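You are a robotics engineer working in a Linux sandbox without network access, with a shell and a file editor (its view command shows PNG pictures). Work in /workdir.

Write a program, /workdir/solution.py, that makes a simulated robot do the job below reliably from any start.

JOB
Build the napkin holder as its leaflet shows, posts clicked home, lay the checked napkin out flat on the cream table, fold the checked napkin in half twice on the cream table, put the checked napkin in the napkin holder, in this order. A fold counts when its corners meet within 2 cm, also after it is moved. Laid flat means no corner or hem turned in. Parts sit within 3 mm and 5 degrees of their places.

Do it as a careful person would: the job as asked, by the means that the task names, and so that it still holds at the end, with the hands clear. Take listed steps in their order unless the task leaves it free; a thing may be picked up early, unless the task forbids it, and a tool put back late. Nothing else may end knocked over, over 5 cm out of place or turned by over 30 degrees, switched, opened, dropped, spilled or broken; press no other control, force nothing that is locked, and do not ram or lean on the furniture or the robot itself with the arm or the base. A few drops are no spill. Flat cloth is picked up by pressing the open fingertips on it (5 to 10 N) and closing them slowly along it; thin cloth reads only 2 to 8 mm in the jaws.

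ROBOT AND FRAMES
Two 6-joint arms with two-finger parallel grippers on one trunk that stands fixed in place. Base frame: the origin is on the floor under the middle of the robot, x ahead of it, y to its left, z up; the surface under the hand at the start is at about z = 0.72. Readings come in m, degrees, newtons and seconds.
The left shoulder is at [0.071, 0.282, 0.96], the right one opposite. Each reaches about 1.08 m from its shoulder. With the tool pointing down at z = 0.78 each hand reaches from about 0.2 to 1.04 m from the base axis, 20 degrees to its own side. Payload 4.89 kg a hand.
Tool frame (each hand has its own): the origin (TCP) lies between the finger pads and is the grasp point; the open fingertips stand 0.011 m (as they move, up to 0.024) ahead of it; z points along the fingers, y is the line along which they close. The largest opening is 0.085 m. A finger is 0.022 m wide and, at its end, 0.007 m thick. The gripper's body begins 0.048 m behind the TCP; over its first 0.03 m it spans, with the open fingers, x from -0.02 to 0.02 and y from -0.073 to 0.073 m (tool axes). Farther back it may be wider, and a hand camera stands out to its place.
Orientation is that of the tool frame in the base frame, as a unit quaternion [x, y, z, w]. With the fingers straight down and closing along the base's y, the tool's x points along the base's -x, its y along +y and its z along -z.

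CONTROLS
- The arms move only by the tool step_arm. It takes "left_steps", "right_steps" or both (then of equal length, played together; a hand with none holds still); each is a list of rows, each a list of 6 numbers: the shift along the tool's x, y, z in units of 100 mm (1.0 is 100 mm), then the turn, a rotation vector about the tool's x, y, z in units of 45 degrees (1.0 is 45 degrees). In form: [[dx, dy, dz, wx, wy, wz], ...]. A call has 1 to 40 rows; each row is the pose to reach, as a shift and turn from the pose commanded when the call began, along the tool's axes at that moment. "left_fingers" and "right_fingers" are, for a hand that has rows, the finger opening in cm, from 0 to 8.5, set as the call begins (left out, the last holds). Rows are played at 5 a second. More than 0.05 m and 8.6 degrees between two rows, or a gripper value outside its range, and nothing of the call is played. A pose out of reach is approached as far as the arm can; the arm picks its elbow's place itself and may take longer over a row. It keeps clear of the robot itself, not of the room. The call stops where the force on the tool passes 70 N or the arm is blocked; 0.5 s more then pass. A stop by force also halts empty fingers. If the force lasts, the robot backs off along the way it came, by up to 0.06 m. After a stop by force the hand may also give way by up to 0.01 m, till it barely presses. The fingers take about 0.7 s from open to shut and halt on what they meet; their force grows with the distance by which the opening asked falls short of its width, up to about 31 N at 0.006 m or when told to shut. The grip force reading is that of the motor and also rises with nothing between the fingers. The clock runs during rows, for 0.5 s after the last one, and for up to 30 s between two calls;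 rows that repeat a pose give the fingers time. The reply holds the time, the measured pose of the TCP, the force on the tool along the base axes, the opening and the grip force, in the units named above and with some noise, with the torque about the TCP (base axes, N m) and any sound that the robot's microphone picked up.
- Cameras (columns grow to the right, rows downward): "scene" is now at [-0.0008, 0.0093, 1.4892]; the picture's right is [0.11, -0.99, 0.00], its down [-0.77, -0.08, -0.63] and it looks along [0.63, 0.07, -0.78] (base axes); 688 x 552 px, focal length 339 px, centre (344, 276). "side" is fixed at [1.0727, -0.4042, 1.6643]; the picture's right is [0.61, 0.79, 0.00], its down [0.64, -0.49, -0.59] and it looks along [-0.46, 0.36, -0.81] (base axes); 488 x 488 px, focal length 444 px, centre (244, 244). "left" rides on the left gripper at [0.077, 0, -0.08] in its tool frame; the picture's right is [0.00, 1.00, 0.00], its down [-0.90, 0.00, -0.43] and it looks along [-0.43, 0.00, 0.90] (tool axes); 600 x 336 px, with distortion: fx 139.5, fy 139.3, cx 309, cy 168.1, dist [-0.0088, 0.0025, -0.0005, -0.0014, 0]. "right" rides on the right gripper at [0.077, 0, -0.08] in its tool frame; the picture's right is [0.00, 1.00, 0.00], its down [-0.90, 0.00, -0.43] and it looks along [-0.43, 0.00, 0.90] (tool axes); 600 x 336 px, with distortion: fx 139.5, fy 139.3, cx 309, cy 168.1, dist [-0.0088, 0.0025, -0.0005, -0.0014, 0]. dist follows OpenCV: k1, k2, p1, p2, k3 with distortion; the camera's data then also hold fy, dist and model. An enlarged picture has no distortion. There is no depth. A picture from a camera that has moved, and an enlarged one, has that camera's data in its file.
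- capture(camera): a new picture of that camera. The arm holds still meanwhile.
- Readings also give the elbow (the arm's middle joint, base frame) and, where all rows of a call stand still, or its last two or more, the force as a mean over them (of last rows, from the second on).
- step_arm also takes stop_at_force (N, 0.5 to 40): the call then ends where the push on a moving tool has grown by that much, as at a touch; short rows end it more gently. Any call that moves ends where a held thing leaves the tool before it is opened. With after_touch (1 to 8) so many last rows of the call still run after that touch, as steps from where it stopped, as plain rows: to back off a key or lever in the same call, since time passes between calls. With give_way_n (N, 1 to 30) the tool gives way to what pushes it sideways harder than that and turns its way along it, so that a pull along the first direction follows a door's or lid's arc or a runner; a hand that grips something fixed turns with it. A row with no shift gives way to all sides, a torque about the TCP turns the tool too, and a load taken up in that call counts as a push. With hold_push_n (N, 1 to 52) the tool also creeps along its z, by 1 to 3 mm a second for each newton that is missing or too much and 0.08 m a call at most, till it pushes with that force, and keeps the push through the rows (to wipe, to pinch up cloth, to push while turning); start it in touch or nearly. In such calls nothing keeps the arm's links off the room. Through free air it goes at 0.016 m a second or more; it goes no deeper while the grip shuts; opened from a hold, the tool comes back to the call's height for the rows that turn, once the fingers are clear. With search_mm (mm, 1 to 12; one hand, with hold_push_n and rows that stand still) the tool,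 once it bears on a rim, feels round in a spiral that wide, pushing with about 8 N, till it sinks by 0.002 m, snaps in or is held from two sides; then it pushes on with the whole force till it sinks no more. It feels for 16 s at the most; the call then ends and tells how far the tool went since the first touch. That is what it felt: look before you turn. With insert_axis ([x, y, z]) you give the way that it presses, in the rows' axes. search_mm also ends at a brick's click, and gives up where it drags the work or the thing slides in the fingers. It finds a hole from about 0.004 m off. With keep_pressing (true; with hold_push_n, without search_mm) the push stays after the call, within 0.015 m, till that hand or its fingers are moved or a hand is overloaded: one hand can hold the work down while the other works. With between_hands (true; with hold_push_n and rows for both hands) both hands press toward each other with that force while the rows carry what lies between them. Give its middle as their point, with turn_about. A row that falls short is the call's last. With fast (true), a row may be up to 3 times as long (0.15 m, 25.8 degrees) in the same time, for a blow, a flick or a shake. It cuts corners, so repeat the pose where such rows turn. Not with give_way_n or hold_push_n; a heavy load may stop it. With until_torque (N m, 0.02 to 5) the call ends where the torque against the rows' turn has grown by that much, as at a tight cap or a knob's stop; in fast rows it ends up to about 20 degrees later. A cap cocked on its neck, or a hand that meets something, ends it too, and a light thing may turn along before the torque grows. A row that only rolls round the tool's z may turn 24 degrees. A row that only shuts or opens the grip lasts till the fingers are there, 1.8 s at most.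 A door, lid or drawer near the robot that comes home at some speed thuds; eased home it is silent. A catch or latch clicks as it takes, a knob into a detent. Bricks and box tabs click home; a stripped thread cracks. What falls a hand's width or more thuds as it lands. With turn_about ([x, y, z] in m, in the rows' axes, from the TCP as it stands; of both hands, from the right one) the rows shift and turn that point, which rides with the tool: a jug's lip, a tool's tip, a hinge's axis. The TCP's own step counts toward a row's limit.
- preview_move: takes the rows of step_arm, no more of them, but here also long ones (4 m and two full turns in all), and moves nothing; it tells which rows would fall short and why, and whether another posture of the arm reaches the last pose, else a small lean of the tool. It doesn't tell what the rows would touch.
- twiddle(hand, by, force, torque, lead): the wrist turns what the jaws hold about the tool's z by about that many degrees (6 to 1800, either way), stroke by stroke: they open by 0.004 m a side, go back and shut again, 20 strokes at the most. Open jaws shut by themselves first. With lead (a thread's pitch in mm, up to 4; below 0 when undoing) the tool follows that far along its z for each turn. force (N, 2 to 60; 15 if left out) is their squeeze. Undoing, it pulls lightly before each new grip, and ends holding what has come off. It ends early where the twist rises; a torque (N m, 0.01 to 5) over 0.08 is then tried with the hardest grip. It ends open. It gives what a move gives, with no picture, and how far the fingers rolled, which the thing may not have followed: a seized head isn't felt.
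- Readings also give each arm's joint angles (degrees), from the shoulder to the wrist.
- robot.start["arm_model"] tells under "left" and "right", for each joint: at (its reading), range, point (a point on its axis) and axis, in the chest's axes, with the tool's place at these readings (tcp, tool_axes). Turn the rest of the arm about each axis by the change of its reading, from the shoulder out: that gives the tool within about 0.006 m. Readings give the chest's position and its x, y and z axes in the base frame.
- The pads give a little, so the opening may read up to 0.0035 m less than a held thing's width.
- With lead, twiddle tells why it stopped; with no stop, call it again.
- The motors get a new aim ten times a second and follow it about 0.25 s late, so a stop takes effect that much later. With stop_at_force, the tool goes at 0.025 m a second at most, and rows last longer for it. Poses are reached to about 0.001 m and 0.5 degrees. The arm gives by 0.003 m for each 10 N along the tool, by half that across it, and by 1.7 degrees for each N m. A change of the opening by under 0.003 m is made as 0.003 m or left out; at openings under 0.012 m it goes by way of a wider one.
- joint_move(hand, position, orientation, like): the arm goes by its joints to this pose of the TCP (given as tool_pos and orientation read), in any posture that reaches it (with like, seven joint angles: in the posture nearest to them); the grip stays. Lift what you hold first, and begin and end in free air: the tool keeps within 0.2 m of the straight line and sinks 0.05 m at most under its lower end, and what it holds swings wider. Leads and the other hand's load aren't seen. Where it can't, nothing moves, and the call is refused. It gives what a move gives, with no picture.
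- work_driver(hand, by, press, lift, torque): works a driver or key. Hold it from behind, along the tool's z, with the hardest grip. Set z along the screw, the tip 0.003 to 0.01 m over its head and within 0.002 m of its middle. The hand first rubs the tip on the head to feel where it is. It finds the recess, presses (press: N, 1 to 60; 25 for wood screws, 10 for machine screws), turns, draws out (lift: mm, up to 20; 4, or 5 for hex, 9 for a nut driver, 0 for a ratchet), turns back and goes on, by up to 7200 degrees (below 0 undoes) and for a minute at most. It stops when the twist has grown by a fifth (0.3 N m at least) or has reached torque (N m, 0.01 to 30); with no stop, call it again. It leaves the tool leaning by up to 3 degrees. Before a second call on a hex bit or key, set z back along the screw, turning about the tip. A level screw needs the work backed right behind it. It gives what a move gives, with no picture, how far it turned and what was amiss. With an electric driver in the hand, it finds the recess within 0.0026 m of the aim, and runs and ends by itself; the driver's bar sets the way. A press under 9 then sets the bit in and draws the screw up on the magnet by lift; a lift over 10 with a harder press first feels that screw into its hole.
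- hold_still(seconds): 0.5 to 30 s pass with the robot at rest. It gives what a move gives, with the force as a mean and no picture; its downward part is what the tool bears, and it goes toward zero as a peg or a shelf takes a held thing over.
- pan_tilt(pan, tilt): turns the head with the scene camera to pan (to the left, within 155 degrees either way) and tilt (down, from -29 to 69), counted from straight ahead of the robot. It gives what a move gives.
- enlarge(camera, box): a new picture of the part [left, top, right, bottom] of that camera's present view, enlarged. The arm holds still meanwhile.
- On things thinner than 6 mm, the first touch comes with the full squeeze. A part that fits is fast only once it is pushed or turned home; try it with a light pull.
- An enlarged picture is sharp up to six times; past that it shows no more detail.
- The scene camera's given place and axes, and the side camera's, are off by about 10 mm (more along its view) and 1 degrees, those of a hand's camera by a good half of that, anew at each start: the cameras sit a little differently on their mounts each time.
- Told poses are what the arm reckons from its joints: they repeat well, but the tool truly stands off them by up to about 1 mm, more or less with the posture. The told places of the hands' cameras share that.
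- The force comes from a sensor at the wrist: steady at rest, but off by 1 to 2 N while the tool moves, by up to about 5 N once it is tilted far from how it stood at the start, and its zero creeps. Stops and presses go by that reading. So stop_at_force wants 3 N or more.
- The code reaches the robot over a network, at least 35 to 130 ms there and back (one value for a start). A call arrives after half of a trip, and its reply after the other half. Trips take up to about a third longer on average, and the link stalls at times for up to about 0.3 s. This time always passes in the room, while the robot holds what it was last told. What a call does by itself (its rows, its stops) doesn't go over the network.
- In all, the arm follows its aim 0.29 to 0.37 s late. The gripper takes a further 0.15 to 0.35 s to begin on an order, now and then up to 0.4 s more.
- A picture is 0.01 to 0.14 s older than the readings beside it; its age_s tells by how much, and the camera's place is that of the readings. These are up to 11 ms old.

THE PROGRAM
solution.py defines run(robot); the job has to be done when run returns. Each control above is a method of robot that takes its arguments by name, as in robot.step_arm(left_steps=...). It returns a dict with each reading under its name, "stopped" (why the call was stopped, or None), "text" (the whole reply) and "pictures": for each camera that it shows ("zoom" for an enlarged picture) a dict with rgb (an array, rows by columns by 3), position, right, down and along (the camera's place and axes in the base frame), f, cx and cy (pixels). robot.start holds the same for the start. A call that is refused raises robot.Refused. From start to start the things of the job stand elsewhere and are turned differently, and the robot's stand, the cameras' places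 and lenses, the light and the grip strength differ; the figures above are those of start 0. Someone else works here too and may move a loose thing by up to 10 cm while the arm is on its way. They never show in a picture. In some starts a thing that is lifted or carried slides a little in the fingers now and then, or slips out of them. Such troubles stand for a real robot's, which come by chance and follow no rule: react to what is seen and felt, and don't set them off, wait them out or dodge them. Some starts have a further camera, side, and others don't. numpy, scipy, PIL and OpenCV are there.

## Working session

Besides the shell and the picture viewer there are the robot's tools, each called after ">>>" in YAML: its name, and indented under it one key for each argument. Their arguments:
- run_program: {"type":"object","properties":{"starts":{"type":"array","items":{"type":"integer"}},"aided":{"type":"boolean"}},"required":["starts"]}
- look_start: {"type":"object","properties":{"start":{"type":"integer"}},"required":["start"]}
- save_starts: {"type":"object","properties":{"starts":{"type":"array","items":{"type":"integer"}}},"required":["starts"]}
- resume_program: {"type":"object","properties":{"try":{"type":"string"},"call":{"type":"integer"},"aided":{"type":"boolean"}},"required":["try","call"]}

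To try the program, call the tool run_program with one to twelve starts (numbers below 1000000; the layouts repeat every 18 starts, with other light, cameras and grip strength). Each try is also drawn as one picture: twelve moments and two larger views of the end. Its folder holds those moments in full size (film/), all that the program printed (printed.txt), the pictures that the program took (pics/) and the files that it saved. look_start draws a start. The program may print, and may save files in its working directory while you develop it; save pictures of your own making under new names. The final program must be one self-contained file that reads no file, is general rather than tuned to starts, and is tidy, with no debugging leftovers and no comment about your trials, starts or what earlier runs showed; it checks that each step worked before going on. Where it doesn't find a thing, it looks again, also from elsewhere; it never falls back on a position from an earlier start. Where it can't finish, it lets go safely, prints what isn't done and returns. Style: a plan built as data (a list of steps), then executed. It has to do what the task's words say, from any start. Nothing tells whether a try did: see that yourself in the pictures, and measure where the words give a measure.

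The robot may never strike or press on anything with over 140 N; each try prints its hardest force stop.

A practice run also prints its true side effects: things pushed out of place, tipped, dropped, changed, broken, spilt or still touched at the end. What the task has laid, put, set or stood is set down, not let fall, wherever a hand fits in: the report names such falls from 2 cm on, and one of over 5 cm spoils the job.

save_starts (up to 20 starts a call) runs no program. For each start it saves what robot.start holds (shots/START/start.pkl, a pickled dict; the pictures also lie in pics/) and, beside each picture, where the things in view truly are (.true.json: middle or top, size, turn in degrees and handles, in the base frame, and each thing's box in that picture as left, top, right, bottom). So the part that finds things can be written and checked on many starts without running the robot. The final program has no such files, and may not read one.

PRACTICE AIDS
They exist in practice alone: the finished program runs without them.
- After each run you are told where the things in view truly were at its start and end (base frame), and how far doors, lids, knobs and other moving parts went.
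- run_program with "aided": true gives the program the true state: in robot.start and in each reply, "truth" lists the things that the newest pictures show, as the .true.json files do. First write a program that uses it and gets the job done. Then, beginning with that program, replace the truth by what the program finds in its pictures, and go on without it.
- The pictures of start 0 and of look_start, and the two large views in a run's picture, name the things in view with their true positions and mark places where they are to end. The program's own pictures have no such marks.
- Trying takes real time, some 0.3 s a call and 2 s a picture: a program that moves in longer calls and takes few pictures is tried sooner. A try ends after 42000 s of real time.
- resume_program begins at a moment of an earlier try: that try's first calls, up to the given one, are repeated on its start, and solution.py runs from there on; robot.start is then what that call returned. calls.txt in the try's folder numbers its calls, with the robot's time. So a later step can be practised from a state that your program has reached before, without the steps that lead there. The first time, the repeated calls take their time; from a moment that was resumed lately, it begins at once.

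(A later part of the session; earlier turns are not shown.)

```bash
cd /workdir && cat src/fold.py src/e25.py
```

```text
# ---------------------------------------------------------------- leaning hands that hold the cloth by its faces

Jaw = collections.namedtuple("Jaw", "tip into side lean")
GAPE, LEAN = 0.055, 50
SKEW = [12, 6, 20]


def jaw_pose(jaw, opening=0.0, height=0.002):
    """The pose of a hand that leans over the table and points along `into`, with its lower fingertip at `tip`.
    Its camera is on its right for side 1 and on its left for side -1."""
    axes = leaning(-jaw.into, jaw.lean) @ facing(heading(jaw.into) + 90 * jaw.side)
    tip = at_height(jaw.tip, TABLE + height)
    return pose(tip + axes[:, 1] * np.sign(axes[2, 1]) * (opening / 2 + 0.007) - axes[:, 2] * tip_reach(opening), axes)


def page_turn(jaw, corner, target, way, lean, rest, skew=0.0, count=20):
    """Poses that turn the held corner over onto the target, like a book's page, and end at that lean."""
    def mirrored(v):
        return v - 2 * way * (v @ way)

    start = jaw_pose(jaw)
    tip, into = (turn(UP, skew) @ mirrored(v) for v in (jaw.tip - corner, jaw.into))
    end = jaw_pose(Jaw(target + tip, into, -jaw.side, lean), 0, rest)
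    (swing, yaw), (last_swing, _) = (swing_and_yaw(tool[:3, :3]) for tool in (start, end))
    turned = skew - 2 * wrap(heading(jaw.into) - heading(way))
    first, last = (apply(tool, UP * TIP) for tool in (start, end))
    stops = []
    for share in np.arange(3, count + 1) / count:
        axes = rotation(swing + share * (last_swing - swing)) @ facing(yaw + share * turned)
        tip = first + (last - first) * (1 - np.cos(np.pi * share)) / 2 + UP * 0.115 * np.sin(np.pi * share)
        stops.append(pose(tip - axes[:, 2] * TIP, axes))
    return stops


class Turnover:
    """The poses that turn one end of the halved napkin onto the other. The corners are, in turn: the fold's end that
    moves, its other end, the open corner beside that, and the open corner that moves."""

    def __init__(self, corners, pivot, side, lean):
        M, N, Q, P = self.corners = corners
        self.way = way = unit(N + Q - M - P)
        along, across = unit(N - M), unit(P - M)
        self.sense = sense = np.sign(np.cross(way, across)[2])
        self.holder, self.tracer = HANDS[::-int(sense)]
        edge = M + along * 0.022
        self.pinch = touching(edge + across * 0.008, facing(heading(across) + 90 * sense, SKEW[2]), 0.044)
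        self.drag = across * 0.021
        held = Jaw(edge + across * 0.027, turn(UP, SKEW[1] * sense) @ across, sense, 48)
        self.lifted, self.lowered = jaw_pose(held, 0, 0.048), jaw_pose(held, 0, 0.012)
        grip = P + (along - across) * 0.018
        self.entry = [jaw_pose(Jaw(M + across * 0.046 + along * depth, turn(UP, -sense * SKEW[0]) @ along, side, 55), GAPE) for depth in (-0.045, 0.03)]
        ways = [turn(UP, -sense * k) @ along for k in [pivot]]
        self.trace = [jaw_pose(Jaw(grip + into * 0.012, into, side, 55), GAPE) for into in ways]
        self.jaw = Jaw(grip + ways[-1] * 0.012, ways[-1], side, 55)
        self.turns = {self.holder: page_turn(held, M, N, way, 48, 0.012),
                      self.tracer: page_turn(self.jaw, P, Q, way, lean, 0.008)}

    def moments(self):
        """The poses of the hands at some moments of the fold."""
        yield {self.holder: self.pinch}
        for tool in self.entry + self.trace[::3]:
            yield {self.holder: self.lifted, self.tracer: tool}
        for k in (1, 5, 9, 13, 17):
            yield {hand: stops[k] for hand, stops in self.turns.items()}


class FirstFold:
    """The poses that turn the napkin's near hem onto its far one. The corners are, in turn: near left, far left,
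    far right, near right. `styles` holds for each hand how far it turns inward, and its lean and skew at the end."""

    def __init__(self, corners, first, styles):
        self.corners = dict(left=corners[:2], right=corners[:1:-1])
        self.first, self.second = first, HANDS[first == "left"]
        self.way = way = unit(corners[1] + corners[2] - corners[0] - corners[3])
        across = unit(corners[0] - corners[3])
        away, along = turn(UP, -90) @ across, across * SIDES[self.second]
        middle = (corners[0] + corners[3]) / 2
        self.pinch = touching(middle + away * 0.014 + along * BITE / 2, facing(heading(away)), BITE)
        self.drag = -along * BITE / 2
        self.raised = jaw_pose(Jaw(middle + away * 0.014 - along * 0.012, -along, SIDES[self.second], 40), 0, 0.04)
        self.entries, self.traces, self.jaws, self.turns = {}, {}, {}, {}
        for hand, side in SIDES.items():
            (corner, target), (pivot, lean, skew) = self.corners[hand], styles[hand]
            entry = middle - along * 0.045 if hand == first else self.corners[first][0] + along * 0.075
            self.entries[hand] = [jaw_pose(Jaw(entry + away * depth, away, -side, LEAN), GAPE) for depth in (-0.03, 0.03)]
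            grip = corner + (unit(target - corner) - across * side) * 0.018
            ways = [turn(UP, -side * k) @ away for k in np.linspace(0, pivot, 1 + int(abs(pivot) / 8 + 0.9))]
            self.traces[hand] = [jaw_pose(Jaw(grip + into * 0.012, into, -side, LEAN), GAPE) for into in ways]
            self.jaws[hand] = Jaw(grip + ways[-1] * 0.012, ways[-1], -side, LEAN)
            self.turns[hand] = page_turn(self.jaws[hand], corner, target, way, lean, 0.006, side * skew)
        self.lifted = shifted(jaw_pose(self.jaws[first]), UP * 0.055 + (along + away) * 0.008)

    def moments(self):
        yield {self.second: self.pinch}
        for tool in self.entries[self.first]:
            yield {self.second: self.raised, self.first: tool}
        for tool in self.traces[self.first][::-4] + self.traces[self.first][:1]:
            yield {self.first: tool}
        for tool in self.entries[self.second] + self.traces[self.second][::-4] + self.traces[self.second][:1]:
            yield {self.second: tool, self.first: self.lifted}
        for k in (1, 5, 9, 13, 17):
            yield {hand: stops[k] for hand, stops in self.turns.items()}
def shots(bench, tag, hands=HANDS, box=(195, 90, 425, 280)):
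    for h in hands:
        pic = bench.rig.call('enlarge', camera=h, box=list(box))['pictures']['zoom']
        cv2.imwrite(f's{bench.rig.n:03d}{h[0]}_{tag}.png', pic['rgb'][:, 60:-60, ::-1])
def tight(bench, hands, **k):
    for _ in range(3):
        if all(bench.rig.state[h + '_gripper_force'] > 12 for h in hands): break
        bench.rig.stay(hands, 2, **k)
    note('tight', [(bench.rig.opening(h), bench.rig.state[h + '_gripper_force']) for h in hands])
def named(corners):
    "near left, far left, far right, near right"
    c = corners - corners.mean(0); return [at_height(corners[np.argmax(c @ vec(x, y, 0))], TABLE) for x, y in ((-1, 1), (1, 1), (1, -1), (-1, -1))]
def true_corners(bench):
    c = np.array(truth(bench.rig, 'checked napkin')[0]['own_corners']); note('true', (c - (0, 0, TABLE)).round(4).tolist()); return c
SHALLOW = ((-0.17, 0.18, 0), (-0.16, 0.15, 0), (-0.065, 0.112, 0), (0.02, 0.028, 20), (0.05, 0.008, 35))
def fold1(bench, napkin, middle, short=0.010):
    rig = bench.rig; hands = list(HANDS); way = -AHEAD
    A, B, C, D = named(napkin.corners)
    ends = [(A + B) / 2 + unit(B - A) * short / 2, (D + C) / 2 + unit(C - D) * short / 2]; inward = unit(ends[1] - ends[0]) * 0.03
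    tools = both_contacts(bench, (ends[0] + inward, ends[1] - inward), [unit(B - A), unit(C - D)], FOLD_BITE)[1]
    dbg_plan('fold', tools)
    hover(bench, tools, FOLD_BITE)
    pinch(bench, tools, {hand: np.zeros(3) for hand in hands}); tight(bench, hands)
    start, half, bearing = held_line(bench, hands)
    axes = {h: facing(-90 * SIDES[h]) for h in hands}
    carry(bench, [abreast(bench, start + UP * 0.19, half, bearing, axes)], 0.12)
    rig.follow({h: [shifted(rig.tool(h), direction(bearing) * side * 0.012)] for h, side in SIDES.items()}, speed=0.02, stop_at_force=3)
    note('span', half, held_line(bench, hands)[1]); half = max(half, held_line(bench, hands)[1] - 0.003)
    carry(bench, [abreast(bench, middle + way * s + UP * z, half, 90, {h: leaning(way, lean) @ axes[h] for h in hands}) for s, z, lean in ((-0.17, 0.19, 0),) + SHALLOW], 0.1)
    release(bench, hands, 0.02, way * 0.035 + UP * 0.02, way * 0.05 + UP * 0.1)
    bench.napkin = middle
    return see_napkin(bench)
def adjust(bench, tops, shifts):
    rig = bench.rig
    tools = {h: touching(at_height(tops[h], TABLE + 0.003) + vec(-0.04, -0.045 * SIDES[h], 0), facing(0), 0.03) for h in HANDS}
    hover(bench, tools, 0.03)
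    rig.follow({hand: [shifted(tool, UP * 0.02)] for hand, tool in tools.items()}, speed=0.12)
    rig.follow({hand: [shifted(tool, UP * 0.002)] for hand, tool in tools.items()}, speed=0.025, stop_at_force=4)
    rig.stay(HANDS, 4, hold_push_n=3)
    rig.follow({h: [shifted(rig.tool(h), at_height(shifts[h], 0))] for h in HANDS}, speed=0.015, hold_push_n=3, rest=1)
    rig.follow({h: [shifted(rig.tool(h), UP * 0.08)] for h in HANDS}, speed=0.1)
    return see_napkin(bench)
def fold2(bench, corners, pivot=10, lean=30):
    rig = bench.rig; p = Turnover(corners, pivot, np.sign(np.cross(corners[1] - corners[0], corners[3] - corners[0])[2]), lean)
    a, t = p.holder, p.tracer
    hover(bench, {a: p.pinch}, 0.044)
    pinch(bench, {a: p.pinch}, {a: p.drag}); tight(bench, [a])
    rig.move(a, p.lifted, speed=0.05)
    bench.travel(t, shifted(p.entry[0], UP * 0.08 - p.way * 0.04), fingers=GAPE)
    rig.move(t, shifted(p.entry[0], UP * 0.012), p.entry[0], speed=0.06, stop_at_force=6)
    shots(bench, 'before', [t])
    rig.move(t, p.entry[1], speed=0.04, stop_at_force=6)
    shots(bench, 'under', [t])
    rig.follow({t: p.trace, a: [p.lowered]}, speed=0.04)
    shots(bench, 'traced', [t])
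    rig.stay(t, 3, fingers=0.03); rig.move(t, jaw_pose(p.jaw, 0.03), speed=0.05)
    rig.stay(t, 5, fingers=0); tight(bench, [t])
    shots(bench, 'shut', [t]); note('in tool', (apply(np.linalg.inv(rig.tool(t)), true_corners(bench)) * 1000).round().tolist())
    stops = [{h: p.turns[h][k] for h in HANDS} for k in range(18)]
    carry(bench, stops[:8], 0.12); snap(rig, 'scene', sum(corners) / 4 + UP * 0.06, 0.2, 'up')
    carry(bench, stops[8:], 0.12)
    shots(bench, 'down'); note('in tool', (apply(np.linalg.inv(rig.tool(t)), true_corners(bench)) * 1000).round().tolist())
    low = {h: rig.tool(h)[:3, 1] * -np.sign(rig.tool(h)[2, 1]) for h in HANDS}
    rig.follow({h: [shifted(rig.tool(h), -low[h] * 0.004)] for h in HANDS}, fingers=0.022, rest=4)
    back = {h: -unit(at_height(rig.tool(h)[:3, 2], 0)) for h in HANDS}
    rig.follow({h: [shifted(rig.tool(h), back[h] * 0.045 + UP * 0.003), shifted(rig.tool(h), back[h] * 0.07 + UP * 0.1)] for h in HANDS}, speed=0.06)
    bench.napkin = sum(corners) / 4 + p.way * 0.083
    return see_napkin(bench)
def stow(bench, napkin):
    rig = bench.rig
    out = scoop(bench, napkin); tight(bench, ['right'])
    def stops(origin, way, steps):
        return [{"right": reaching(bench, "right", origin + way * s + UP * z, leaning(way, lean) @ facing(heading(way) + 90))} for s, z, lean in steps]
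    carry(bench, stops(held_line(bench, ["right"])[0], out, ((0.02, 0.07, 40),)), 0.08)
    way, H = -bench.holder[:3, 1], at_height(bench.holder[:3, 3], TABLE)
    carry(bench, stops(H, way, ((-0.24, 0.085, 40), (-0.1, 0.085, 40), (-0.06, 0.06, 40), (-0.02, 0.028, 40))), 0.08)
    snap(rig, 'scene', H, 0.22, 'over')
    carry(bench, stops(H, way, ((0.03, 0.018, 32), (0.066, 0.017, 20))), 0.05)
    shots(bench, 'in', ['right']); true_corners(bench)
    release(bench, ["right"], 0.02, way * 0.018 + UP * 0.04, way * 0.018 + UP * 0.12)
    see_into_holder(bench); true_corners(bench)
def run(robot):
    bench = revive(robot, '032_start28', 74)
    pull_holder(bench, RIGHT_SLAT, -LEFT * 0.35)
    napkin = see_napkin(bench); c = true_corners(bench)
    order = [int(np.argmin(np.linalg.norm(c - p, axis=1))) for p in named(c)]
    napkin = fold1(bench, napkin, vec(0.705, -0.15, TABLE))
    A, B, C, D = true_corners(bench)[order]
    middle, long, short = napkin.box(); middle = at_height(middle, TABLE)
    w, f = long * np.sign(long[1]) / 2, short * np.sign(short[0]) / 2
    def rim(p, d):
        s = np.arange(0, 0.2, 0.001); return p + d * s[np.argmax(napkin.depth(p + np.outer(s, d)) < 0)]
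    def corner(i, j):
        p = middle + w * i * 0.8 + f * j * 0.6
        return rim(p, unit(w) * i) + rim(p, unit(f) * j) - p
    corners = [corner(-1, -1), corner(1, -1), corner(1, 1), corner(-1, 1)]; note('corners', np.array(corners).round(4).tolist())
    napkin = fold2(bench, corners); true_corners(bench)
    stow(bench, napkin)
```

```bash
cd /workdir && cat src/core.py src/bench.py
```

```text
import collections
import functools
import itertools
import re

import cv2
import numpy as np
from scipy import ndimage, optimize
from scipy.spatial.transform import Rotation

HANDS = ("left", "right")
TABLE = 0.72
UP = np.array([0.0, 0.0, 1.0])
DOWN = np.diag([-1.0, 1.0, -1.0])
TIP = 0.024


class Trouble(Exception):
    """A step did not work out."""


# ---------------------------------------------------------------- geometry

def vec(*values):
    return np.array(values, float)


def norm(v):
    return float(np.linalg.norm(v))


def unit(v):
    return np.asarray(v, float) / max(norm(v), 1e-12)


def at_height(p, z):
    return vec(p[0], p[1], z)


def heading(v):
    return float(np.degrees(np.arctan2(v[1], v[0])))


def direction(degrees):
    return vec(np.cos(np.radians(degrees)), np.sin(np.radians(degrees)), 0)


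def wrap(degrees, period=360.0):
    return (degrees + period / 2) % period - period / 2


def rotation(rotvec):
    return cv2.Rodrigues(np.asarray(rotvec, float))[0]


def turn(axis, degrees):
    return rotation(unit(axis) * np.radians(degrees))


def pose(position, axes=None):
    frame = np.eye(4)
    frame[:3, 3] = position
    if axes is not None:
        frame[:3, :3] = axes
    return frame


def shifted(frame, shift):
    return pose(frame[:3, 3] + shift, frame[:3, :3])


def apply(frame, points):
    return np.asarray(points) @ frame[:3, :3].T + frame[:3, 3]


def facing(yaw, tilt=0.0, lean=0.0):
    """Tool axes: fingers down and the camera's back towards `yaw`; `tilt` swings the fingertips
    forward about the closing line, `lean` swings them to the left."""
    return turn(UP, yaw) @ turn((1, 0, 0), lean) @ turn((0, 1, 0), -tilt) @ DOWN


def swing_and_yaw(axes):
    pivot = np.cross(-UP, axes[:, 2])
    swing = unit(pivot) * np.arctan2(norm(pivot), -axes[2, 2])
    return swing, heading(-(rotation(-swing) @ axes)[:, 0])


# ---------------------------------------------------------------- the arms

class Arm:
    """Closed-form inverse kinematics of one arm, elbow up, from the robot's own arm model."""

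    def __init__(self, name, start):
        model = start["arm_model"][name]
        points = np.array(model["point"]) + start["chest position"]
        across = unit(model["axis"][1])
        flat = [p - across * (p @ across) for p in points]
        self.mirror = vec(1, -1 if name == "left" else 1, 1)
        self.root = points[0]
        self.upper, self.fore = norm(flat[3] - flat[1]), norm(flat[4] - flat[3])
        self.side = abs((points[5] - points[0]) @ across)
        self.wrist = abs((points[6] - points[5]) @ unit(model["axis"][5]))
        self.hand = abs((np.array(model["tcp"]) - model["point"][5]) @ unit(model["axis"][6]))
        self.limits = np.delete(np.array(model["range"]), 2, 0)

    def solve(self, frame):
        """Joint angles and the places of shoulder, elbow, forearm's end and two wrist joints."""
        x, z = frame[:3, 0] * self.mirror, frame[:3, 2] * self.mirror
        centre = (frame[:3, 3] - self.root) * self.mirror - z * self.hand
        if np.hypot(*centre[:2]) < self.side + 0.05:
            return None
        pan = heading(centre) - np.degrees(np.arcsin(self.side / np.hypot(*centre[:2])))
        out, across = direction(pan), direction(pan + 90)
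        link = unit(np.cross(z, across))
        end = centre - link * self.wrist - across * self.side
        bend = (end @ end - self.upper ** 2 - self.fore ** 2) / (2 * self.upper * self.fore)
        if abs(bend) >= 1:
            return None
        elbow = np.arccos(bend)
        lift = np.arctan2(end @ out, end[2]) - np.arctan2(self.fore * np.sin(elbow), self.upper + self.fore * bend)
        pitch = np.degrees(lift + elbow) - wrap(np.degrees(np.arctan2(link @ out, link[2])) - 90)
        roll = np.degrees(np.arctan2(np.cross(x, link) @ z, -x @ link))
        angles = vec(pan, np.degrees(lift), np.degrees(elbow), pitch, np.degrees(np.arccos(z @ across)), roll)
        knee = self.upper * (out * np.sin(lift) + UP * np.cos(lift))
        places = np.array([across * self.side, knee, end, end + across * self.side, centre])
        return angles, places * self.mirror + self.root

    def margin(self, frame):
        """Degrees left to the nearest joint limit or singular posture; below 0 if out of reach."""
        solution = self.solve(frame)
        if solution is None:
            return -90.0
        q = solution[0]
        return float(min((q - self.limits[:, 0]).min(), (self.limits[:, 1] - q).min(),
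                         q[2] - 10, q[4] - 20, 160 - q[4]))

    def yaw(self, frame):
        """The tool's yaw, counted so that a straight change of it keeps the last joint in range."""
        yaw = swing_and_yaw(frame[:3, :3])[1]
        solution = self.solve(frame)
        rough = heading(frame[:3, 3] - self.root) if solution is None else \
            (solution[0][0] - solution[0][5]) * self.mirror[1]
        return rough + wrap(yaw - rough)

    def line(self, begin, end):
        """The pose as a function of the share of the way, and the turn in degrees."""
        swings = [swing_and_yaw(f[:3, :3])[0] for f in (begin, end)]
        yaws = [self.yaw(f) for f in (begin, end)]

        def between(s):
            axes = rotation(swings[0] + s * (swings[1] - swings[0])) @ facing(yaws[0] + s * (yaws[1] - yaws[0]))
            return pose(begin[:3, 3] + s * (end[:3, 3] - begin[:3, 3]), axes)

        stops = [between(s)[:3, :3] for s in np.linspace(0, 1, 5)]
        return between, 4 * max(np.degrees(Rotation.from_matrix(a.T @ b).magnitude())
                                for a, b in zip(stops, stops[1:]))


class Rig:
    """The robot's calls, in poses of the base frame."""

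    def __init__(self, robot):
        self.robot = robot
        self.state, self.snaps = dict(robot.start), 0
        self.arms = {hand: Arm(hand, robot.start) for hand in HANDS}

    def call(self, name, **arguments):
        reply = getattr(self.robot, name)(**arguments)
        self.state.update(reply)
        self.snaps += bool(re.search(r"heard:.*(snap|click)", reply["text"]))
        return reply

    def tool(self, hand):
        return pose(self.state[hand + "_tool_pos"], Rotation.from_quat(self.state[hand + "_orientation"]).as_matrix())

    def place(self, hand):
        return np.array(self.state[hand + "_tool_pos"])

    def force(self, hand):
        return np.array(self.state[hand + "_ft_force"])

    def opening(self, hand):
        return self.state[hand + "_opening"]

    def rows(self, paths, speed):
        """Cut the hands' paths, which have equally many stops, into rows that they play together."""
        rows = {hand: [] for hand in paths}
        last = {hand: self.tool(hand) for hand in paths}
        for stops in zip(*paths.values()):
            goal = dict(zip(paths, stops))
            lines = {hand: self.arms[hand].line(last[hand], goal[hand]) for hand in paths}
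            count = max(max(norm(goal[h][:3, 3] - last[h][:3, 3]) * 5 / speed, lines[h][1] / 8.2) for h in paths)
            count = max(1, int(np.ceil(count - 0.02)))
            for hand in paths:
                rows[hand] += [lines[hand][0](k / count) for k in range(1, count + 1)]
            last = goal
        return rows

    def follow(self, paths, speed=0.24, fingers=None, rest=0, **options):
        """Move along straight pieces at `speed` (m/s); `fingers` is an opening in m."""
        rows = self.rows(paths, speed)
        rows = {hand: frames + frames[-1:] * rest for hand, frames in rows.items()}
        origin = {hand: self.tool(hand) for hand in paths}
        for first in range(0, len(next(iter(rows.values()))), 40):
            arguments = dict(options)
            for hand, frames in rows.items():
                steps = [np.linalg.inv(origin[hand]) @ frame for frame in frames[first:first + 40]]
                arguments[hand + "_steps"] = [
                    np.r_[s[:3, 3] * 10, Rotation.from_matrix(s[:3, :3]).as_rotvec() * 4 / np.pi].tolist()
                    for s in steps]
                origin[hand] = origin[hand] @ steps[-1]
                if fingers is not None:
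                    arguments[hand + "_fingers"] = 100 * float(fingers)
            reply = self.call("step_arm", **arguments)
            if reply["stopped"]:
                break
        return reply

    def move(self, hand, *stops, **options):
        return self.follow({hand: stops}, **options)

    def nudge(self, hand, shift, **options):
        return self.move(hand, shifted(self.tool(hand), shift), **options)

    def stay(self, hands, rows=2, fingers=None, **options):
        for hand in [hands] if isinstance(hands, str) else hands:
            options[hand + "_steps"] = [[0.0] * 6] * rows
            if fingers is not None:
                options[hand + "_fingers"] = 100 * float(fingers)
        return self.call("step_arm", **options)


# ---------------------------------------------------------------- the work place and the ways through it

def block(middle, half, axes=None):
    return pose(middle, axes), np.asarray(half, float)


def block_of(shape, frame):
    return frame @ pose(shape.middle), shape.half


def room_around(balls, blocks):
    """The least distance between balls, rows of (middle, radius), and blocks."""
    frames, halves = np.array([b[0] for b in blocks]), np.array([b[1] for b in blocks])
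    beyond = np.abs((balls[:, :3] - frames[:, None, :3, 3]) @ frames[:, :3, :3]) - halves[:, None]
    return float((np.linalg.norm(np.maximum(beyond, 0), axis=2) + np.minimum(beyond.max(2), 0) - balls[:, 3]).min())


@functools.cache
def hand_balls(opening):
    """Balls that fill the hand and its camera; the larger ones are oversized to keep them farther off."""
    tip, y = tip_reach(opening), opening / 2
    half = [(x, y + 0.0035, tip - z, 0.0035) for x in (-0.008, 0, 0.008) for z in (0.003, 0.011)]
    half += [(x, y + 0.007, tip - z, 0.007) for x in (-0.004, 0.004) for z in (0.021, 0.033)]
    half += [(0, y + 0.016, tip - 0.052, 0.016), (0, 0.045 + opening / 8, -0.064, 0.024), (0, 0.015, -0.068, 0.024)]
    middle = [(0, 0, -0.105, 0.048), (0, 0, -0.15, 0.052), (0, 0, -0.2, 0.055), (0.083, 0, -0.09, 0.027)]
    return np.array(half + [(x, -y, z, r) for x, y, z, r in half] + middle)


class Part:
    def __init__(self, shape, frame):
        self.shape, self.frame = shape, frame

    @property
    def place(self):
        return self.frame[:3, 3]


class Load:
    """A part in a hand: `frame` is its frame in the tool's, `origin` where it was taken from."""

    def __init__(self, part, hand, grip, frame):
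        self.shape, self.origin, self.hand, self.grip, self.frame = part.shape, part.frame, hand, grip, frame

    def tool(self, frame):
        """The tool pose that puts the part in that frame."""
        return frame @ np.linalg.inv(self.frame)


class Bench:
    """What is known of the table and the things on it; moves the hands past them."""

    def __init__(self, robot):
        self.rig = Rig(robot)
        self.eyes = {hand: Eye(self.rig, hand) for hand in HANDS}
        self.holder = self.table = self.heap = self.load = None
        self.back, self.back_end = 2.0, 2.0
        self.spot = self.napkin = None
        self.folds, self.trail = 0, None
        self.fitted, self.loose, self.clicked = {}, [], set()

    def things(self, skip=None):
        """The plate and the parts, as (shape, frame)."""
        if self.holder is None:
            return []
        return ([(PLATE, self.holder)] + [(shape, self.holder @ SEATS[seat]) for seat, shape in self.fitted.items()]
                + [(part.shape, part.frame) for part in self.loose if part is not skip])

    def blocks(self, skip=None):
        """All that the hands have to miss: table, trunk, whatever stands behind the work, and the things."""
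        lean = turn((0, 1, 0), 30)
        blocks = [block((1, 0, TABLE - 1), (2, 2, 1)), block((-0.2, 0, 0.5), (0.3, 0.5, 0.58)),
                  block(vec(self.back, self.back_end - 2, TABLE) + lean[:, 0], (1, 2, 0.33), lean)]
        blocks += [block_of(SLAB if shape is PLATE else shape, frame) for shape, frame in self.things(skip)]
        if self.holder is not None:
            blocks += [(self.holder @ pose(peg), vec(0.004, 0.004, 0.009)) for peg in PEGS]
        return blocks + ([] if self.heap is None else [self.heap])

    def room(self, hand, tool, opening, blocks, loaded=False):
        """The least distance of hand and wrist from the blocks; below 0 also where the arm can't take the pose."""
        arm = self.rig.arms[hand]
        if arm.margin(tool) < 4:
            return -1.0
        balls = hand_balls(round(opening, 3)).copy()
        if loaded and self.load is not None and self.load.hand == hand:
            balls = np.r_[balls, np.c_[apply(self.load.frame, self.load.shape.corners), np.full(8, 0.005)]]
        balls[:, :3] = apply(tool, balls[:, :3])
        other_arm = block(arm.root * (1, -1, 1) + (0.09, 0, 0.24), (0.13, 0.14, 0.35))
        return room_around(np.r_[balls, np.c_[arm.solve(tool)[1][2:], np.full(3, 0.075)]], blocks + [other_arm])

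    def passable(self, hand, stops, blocks):
        for begin, end in zip(stops, stops[1:]):
            between, angle = self.rig.arms[hand].line(begin, end)
            count = 2 + int(max(norm(end[:3, 3] - begin[:3, 3]) / 0.04, angle / 8))
            if min(self.room(hand, between(k / count), 0.06, blocks, True) for k in range(1, count)) < 0:
                return False
        return True

    def travel(self, hand, goal, fingers=None, speed=0.24):
        """Up, across and down to the goal, by the lowest way that is free."""
        here, blocks, root = self.rig.tool(hand), self.blocks(), self.rig.arms[hand].root
        for height, drawn_in in itertools.product((0.83, 0.92, 1.05), (False, True)):
            stops = [shifted(frame, UP * max(0, height - frame[2, 3])) for frame in (here, goal)]
            if drawn_in:
                out = heading(stops[0][:3, 3] + stops[1][:3, 3] - 2 * root)
                yaw = sum(self.rig.arms[hand].yaw(frame) for frame in stops) / 2
                stops.insert(1, pose(at_height(root + direction(out) * 0.5, height + 0.05), facing(yaw)))
            if self.passable(hand, stops, blocks):
                break
        else:
            raise Trouble(f"no free way for the {hand} hand")
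        stops = [b for a, b in zip([here] + stops, stops + [goal]) if not np.allclose(a, b)]
        reply = self.rig.move(hand, *stops or [goal], fingers=fingers, speed=speed)
        if reply["stopped"] or norm(self.rig.place(hand) - goal[:3, 3]) > 0.01:
            raise Trouble(f"the {hand} hand did not get there: {reply['stopped']}")

    def park(self, hand):
        side = 1 if hand == "left" else -1
        spot = vec(0.33, side * 0.75, 1.08)
        if norm(self.rig.place(hand) - spot) > 0.05:
            self.travel(hand, pose(spot, facing(side * 20)))

    def take_over(self, hand):
        """Get the other arm out of this one's way."""
        self.park(HANDS[hand == "left"])

    def viewpoint(self, hand, target, distance, yaw=0.0):
        """A pose from which the hand's camera sees the target from as straight above as the arm allows."""
        out, blocks = heading(target - self.rig.arms[hand].root), self.blocks()
        for lean in (-10, 0, 10, 20, 30, 40, 50):
            tool = self.eyes[hand].aim(target, distance, turn(direction(out - 90), lean) @ facing(yaw))
            if self.room(hand, tool, 0.085, blocks) > 0.02:
                return tool
        return None

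    def view(self, hand, points, distance, yaw=0.0):
        """Go and look at the points from above."""
        tool = self.viewpoint(hand, np.mean(points, axis=0), distance, yaw)
        if tool is None:
            raise Trouble(f"the {hand} hand's camera can't get there")
        self.take_over(hand)
        self.travel(hand, tool, fingers=0.085)
        return self.eyes[hand].look(points)

    def nearer_hand(self, place):
        return min(HANDS, key=lambda hand: abs(norm(at_height(place - self.rig.arms[hand].root, 0)) - 0.5))

    def supports(self, middle, half, cell):
        """Points of a grid about `middle` on the table or on the plate."""
        places = Plan(middle, half, cell).grid().reshape(-1, 3)
        places = places[inside(self.table, places) > -0.01]
        on_plate = np.abs(apply(np.linalg.inv(self.holder), places)[:, :2]).max(1) < SLAB.half[0]
        places[on_plate, 2] = self.holder[2, 3]
        return places


def area(middle, half, height=0.05):
    """The corners of a box that stands on the table."""
    return at_height(middle, TABLE + height / 2) + SIGNS * (half, half, height / 2)


# ---------------------------------------------------------------- grips and regrips

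SEATS = {("post", k): pose(PEGS[k] + UP * POST.half[2]) for k in range(4)}
SEATS |= {("slat", k): pose((PEGS[k] + PEGS[(k + 1) % 4]) / 2 + UP * 0.028, turn(UP, 90 * k)) for k in range(4)}
LEFT_SLAT, NEAR_SLAT, RIGHT_SLAT, FAR_SLAT = (("slat", k) for k in range(4))
SYMMETRIES = {POST: [pose((0, 0, 0), turn(UP, 90 * k)) for k in range(4)],
              SLAT: [np.diag([a, b, a * b, 1.0]) for a in (1, -1) for b in (1, -1)]}


class Grip:
    """A tool pose in a part's frame, as deep as the fingertips can go and stay within the part's outline."""

    def __init__(self, shape, closing, angle, shift=0.0, spare=0.003):
        y = np.eye(3)[closing]
        z = turn(y, angle) @ np.eye(3)[3 - closing]
        x, point = np.cross(y, z), vec(shift, 0, 0)
        ahead = np.abs(z) > 0.1
        depth = ((shape.half - spare - point * np.sign(z) - 0.011 * np.abs(x))[ahead] / np.abs(z[ahead])).min()
        self.frame = pose(point + z * (min(depth, 0.018) - TIP), np.column_stack([x, y, z]))
        self.width, self.centred = 2 * shape.half[closing], shift == 0
        self.cost = 12 * abs(shift) + 40 * (spare - 0.003)
        ends = apply(np.linalg.inv(self.frame), shape.corners) - (0.077, 0, -0.08)
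        self.cost += 0.6 * (np.degrees(np.arctan2(ends[:, 0], ends[:, 2])).max() > 21)


GRIPS = {POST: [Grip(POST, 1, quarter + angle) for quarter in (0, 90, 180, 270) for angle in (0, 20, 33, 45, 57, 70)],
         SLAT: [Grip(SLAT, 1, angle, shift, spare) for angle in (-40, -20, 0, 20, 40)
                for shift in (0, -0.03, 0.03, -0.06, 0.06) for spare in (0.006, 0.016)]}
PLAY = 0.011


def backed(tool, shape):
    """Where a hand waits and looks before it goes to that pose."""
    return shifted(tool, UP * (0.04 if shape is POST else 0.06) - tool[:3, 2] * 0.05)


def holds(bench, shape, frame, blocks, hands=HANDS):
    """The ways to hold a part that rests in that frame: (hand, grip) -> (cost, tool pose)."""
    found = {}
    for symmetry, grip in itertools.product(SYMMETRIES[shape], GRIPS[shape]):
        tool = frame @ symmetry @ grip.frame
        if abs(tool[2, 1]) > 0.3 or tool[2, 2] > -0.5:
            continue
        for hand in hands:
            arm, opening = bench.rig.arms[hand], grip.width + PLAY
            margin = arm.margin(shifted(tool, UP * 0.1))
            if margin < 6 or bench.room(hand, tool, opening, blocks) < 0.001 or arm.margin(backed(tool, shape)) < 6:
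                continue
            cost = (grip.cost + 1 + tool[2, 2] + max(0, 25 - margin) / 25 + 0.3 * (hand == "left")
                    + max(0, 0.012 - bench.room(hand, tool, opening, blocks[1:])) * 80)
            if cost < found.get((hand, grip), (np.inf,))[0]:
                found[hand, grip] = cost, tool
    return found


def best_leg(first, second):
    """The cheapest way to hold a part at both ends of a carry, as (cost, hand, grip, pick pose, put pose)."""
    legs = [(1 + first[key][0] + second[key][0], *key, first[key][1], second[key][1]) for key in first if key in second]
    return min(legs, key=lambda leg: leg[0], default=(np.inf,) + (None,) * 4)


def rests(bench, part, blocks):
    """Free frames in which the part could be put down for a new grip."""
    reach = norm(part.shape.half) + 0.03
    free = [place for place in bench.supports(bench.holder[:3, 3], 0.5, 0.05)
            if inside(bench.table, place) > reach and room_around(np.r_[place + UP * (reach + 0.002), reach][None], blocks) > 0
            and room_around(np.r_[place + UP * 0.013, reach][None], blocks[1:3] + blocks[4:]) > 0
            and abs(np.abs(apply(np.linalg.inv(bench.holder), place)[:2]).max() - SLAB.half[0]) > reach]
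    spots = []
    for place in sorted(free, key=lambda place: norm(place - part.place) + norm(place - bench.holder[:3, 3])):
        if len(spots) < 5 and all(norm(place - spot) > 0.12 for spot in spots):
            spots.append(place)
    kinds = [(np.eye(3), yaw) for yaw in range(0, 90 if part.shape is POST else 180, 30)]
    kinds += [(LYING, yaw) for yaw in range(0, 360, 30) if part.shape is POST]
    return [resting(part.shape, turn(UP, yaw) @ axes, spot) for spot in spots for axes, yaw in kinds]


def route(bench, part, goal):
    """The cheapest way to get the part to the goal, with up to two regrips: its cost, its first leg and
    whether that leg ends at the goal."""
    blocks = bench.blocks(skip=part)
    start, end = holds(bench, part.shape, part.frame, blocks), holds(bench, part.shape, goal, blocks)
    direct = best_leg(start, end)
    options = [(direct[0], direct, True)]
    if start and end and direct[0] > 4:
        stops = [holds(bench, part.shape, frame, blocks) for frame in rests(bench, part, blocks)]
        lasts = [best_leg(stop, end)[0] for stop in stops]
        for stop, last in zip(stops, lasts):
            first = best_leg(start, stop)
            if first[0] < np.inf:
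                last = min([last] + [best_leg(stop, other)[0] + more for other, more in zip(stops, lasts) if more < last])
                options.append((first[0] + last, first, False))
    return min(options, key=lambda option: option[0])
```

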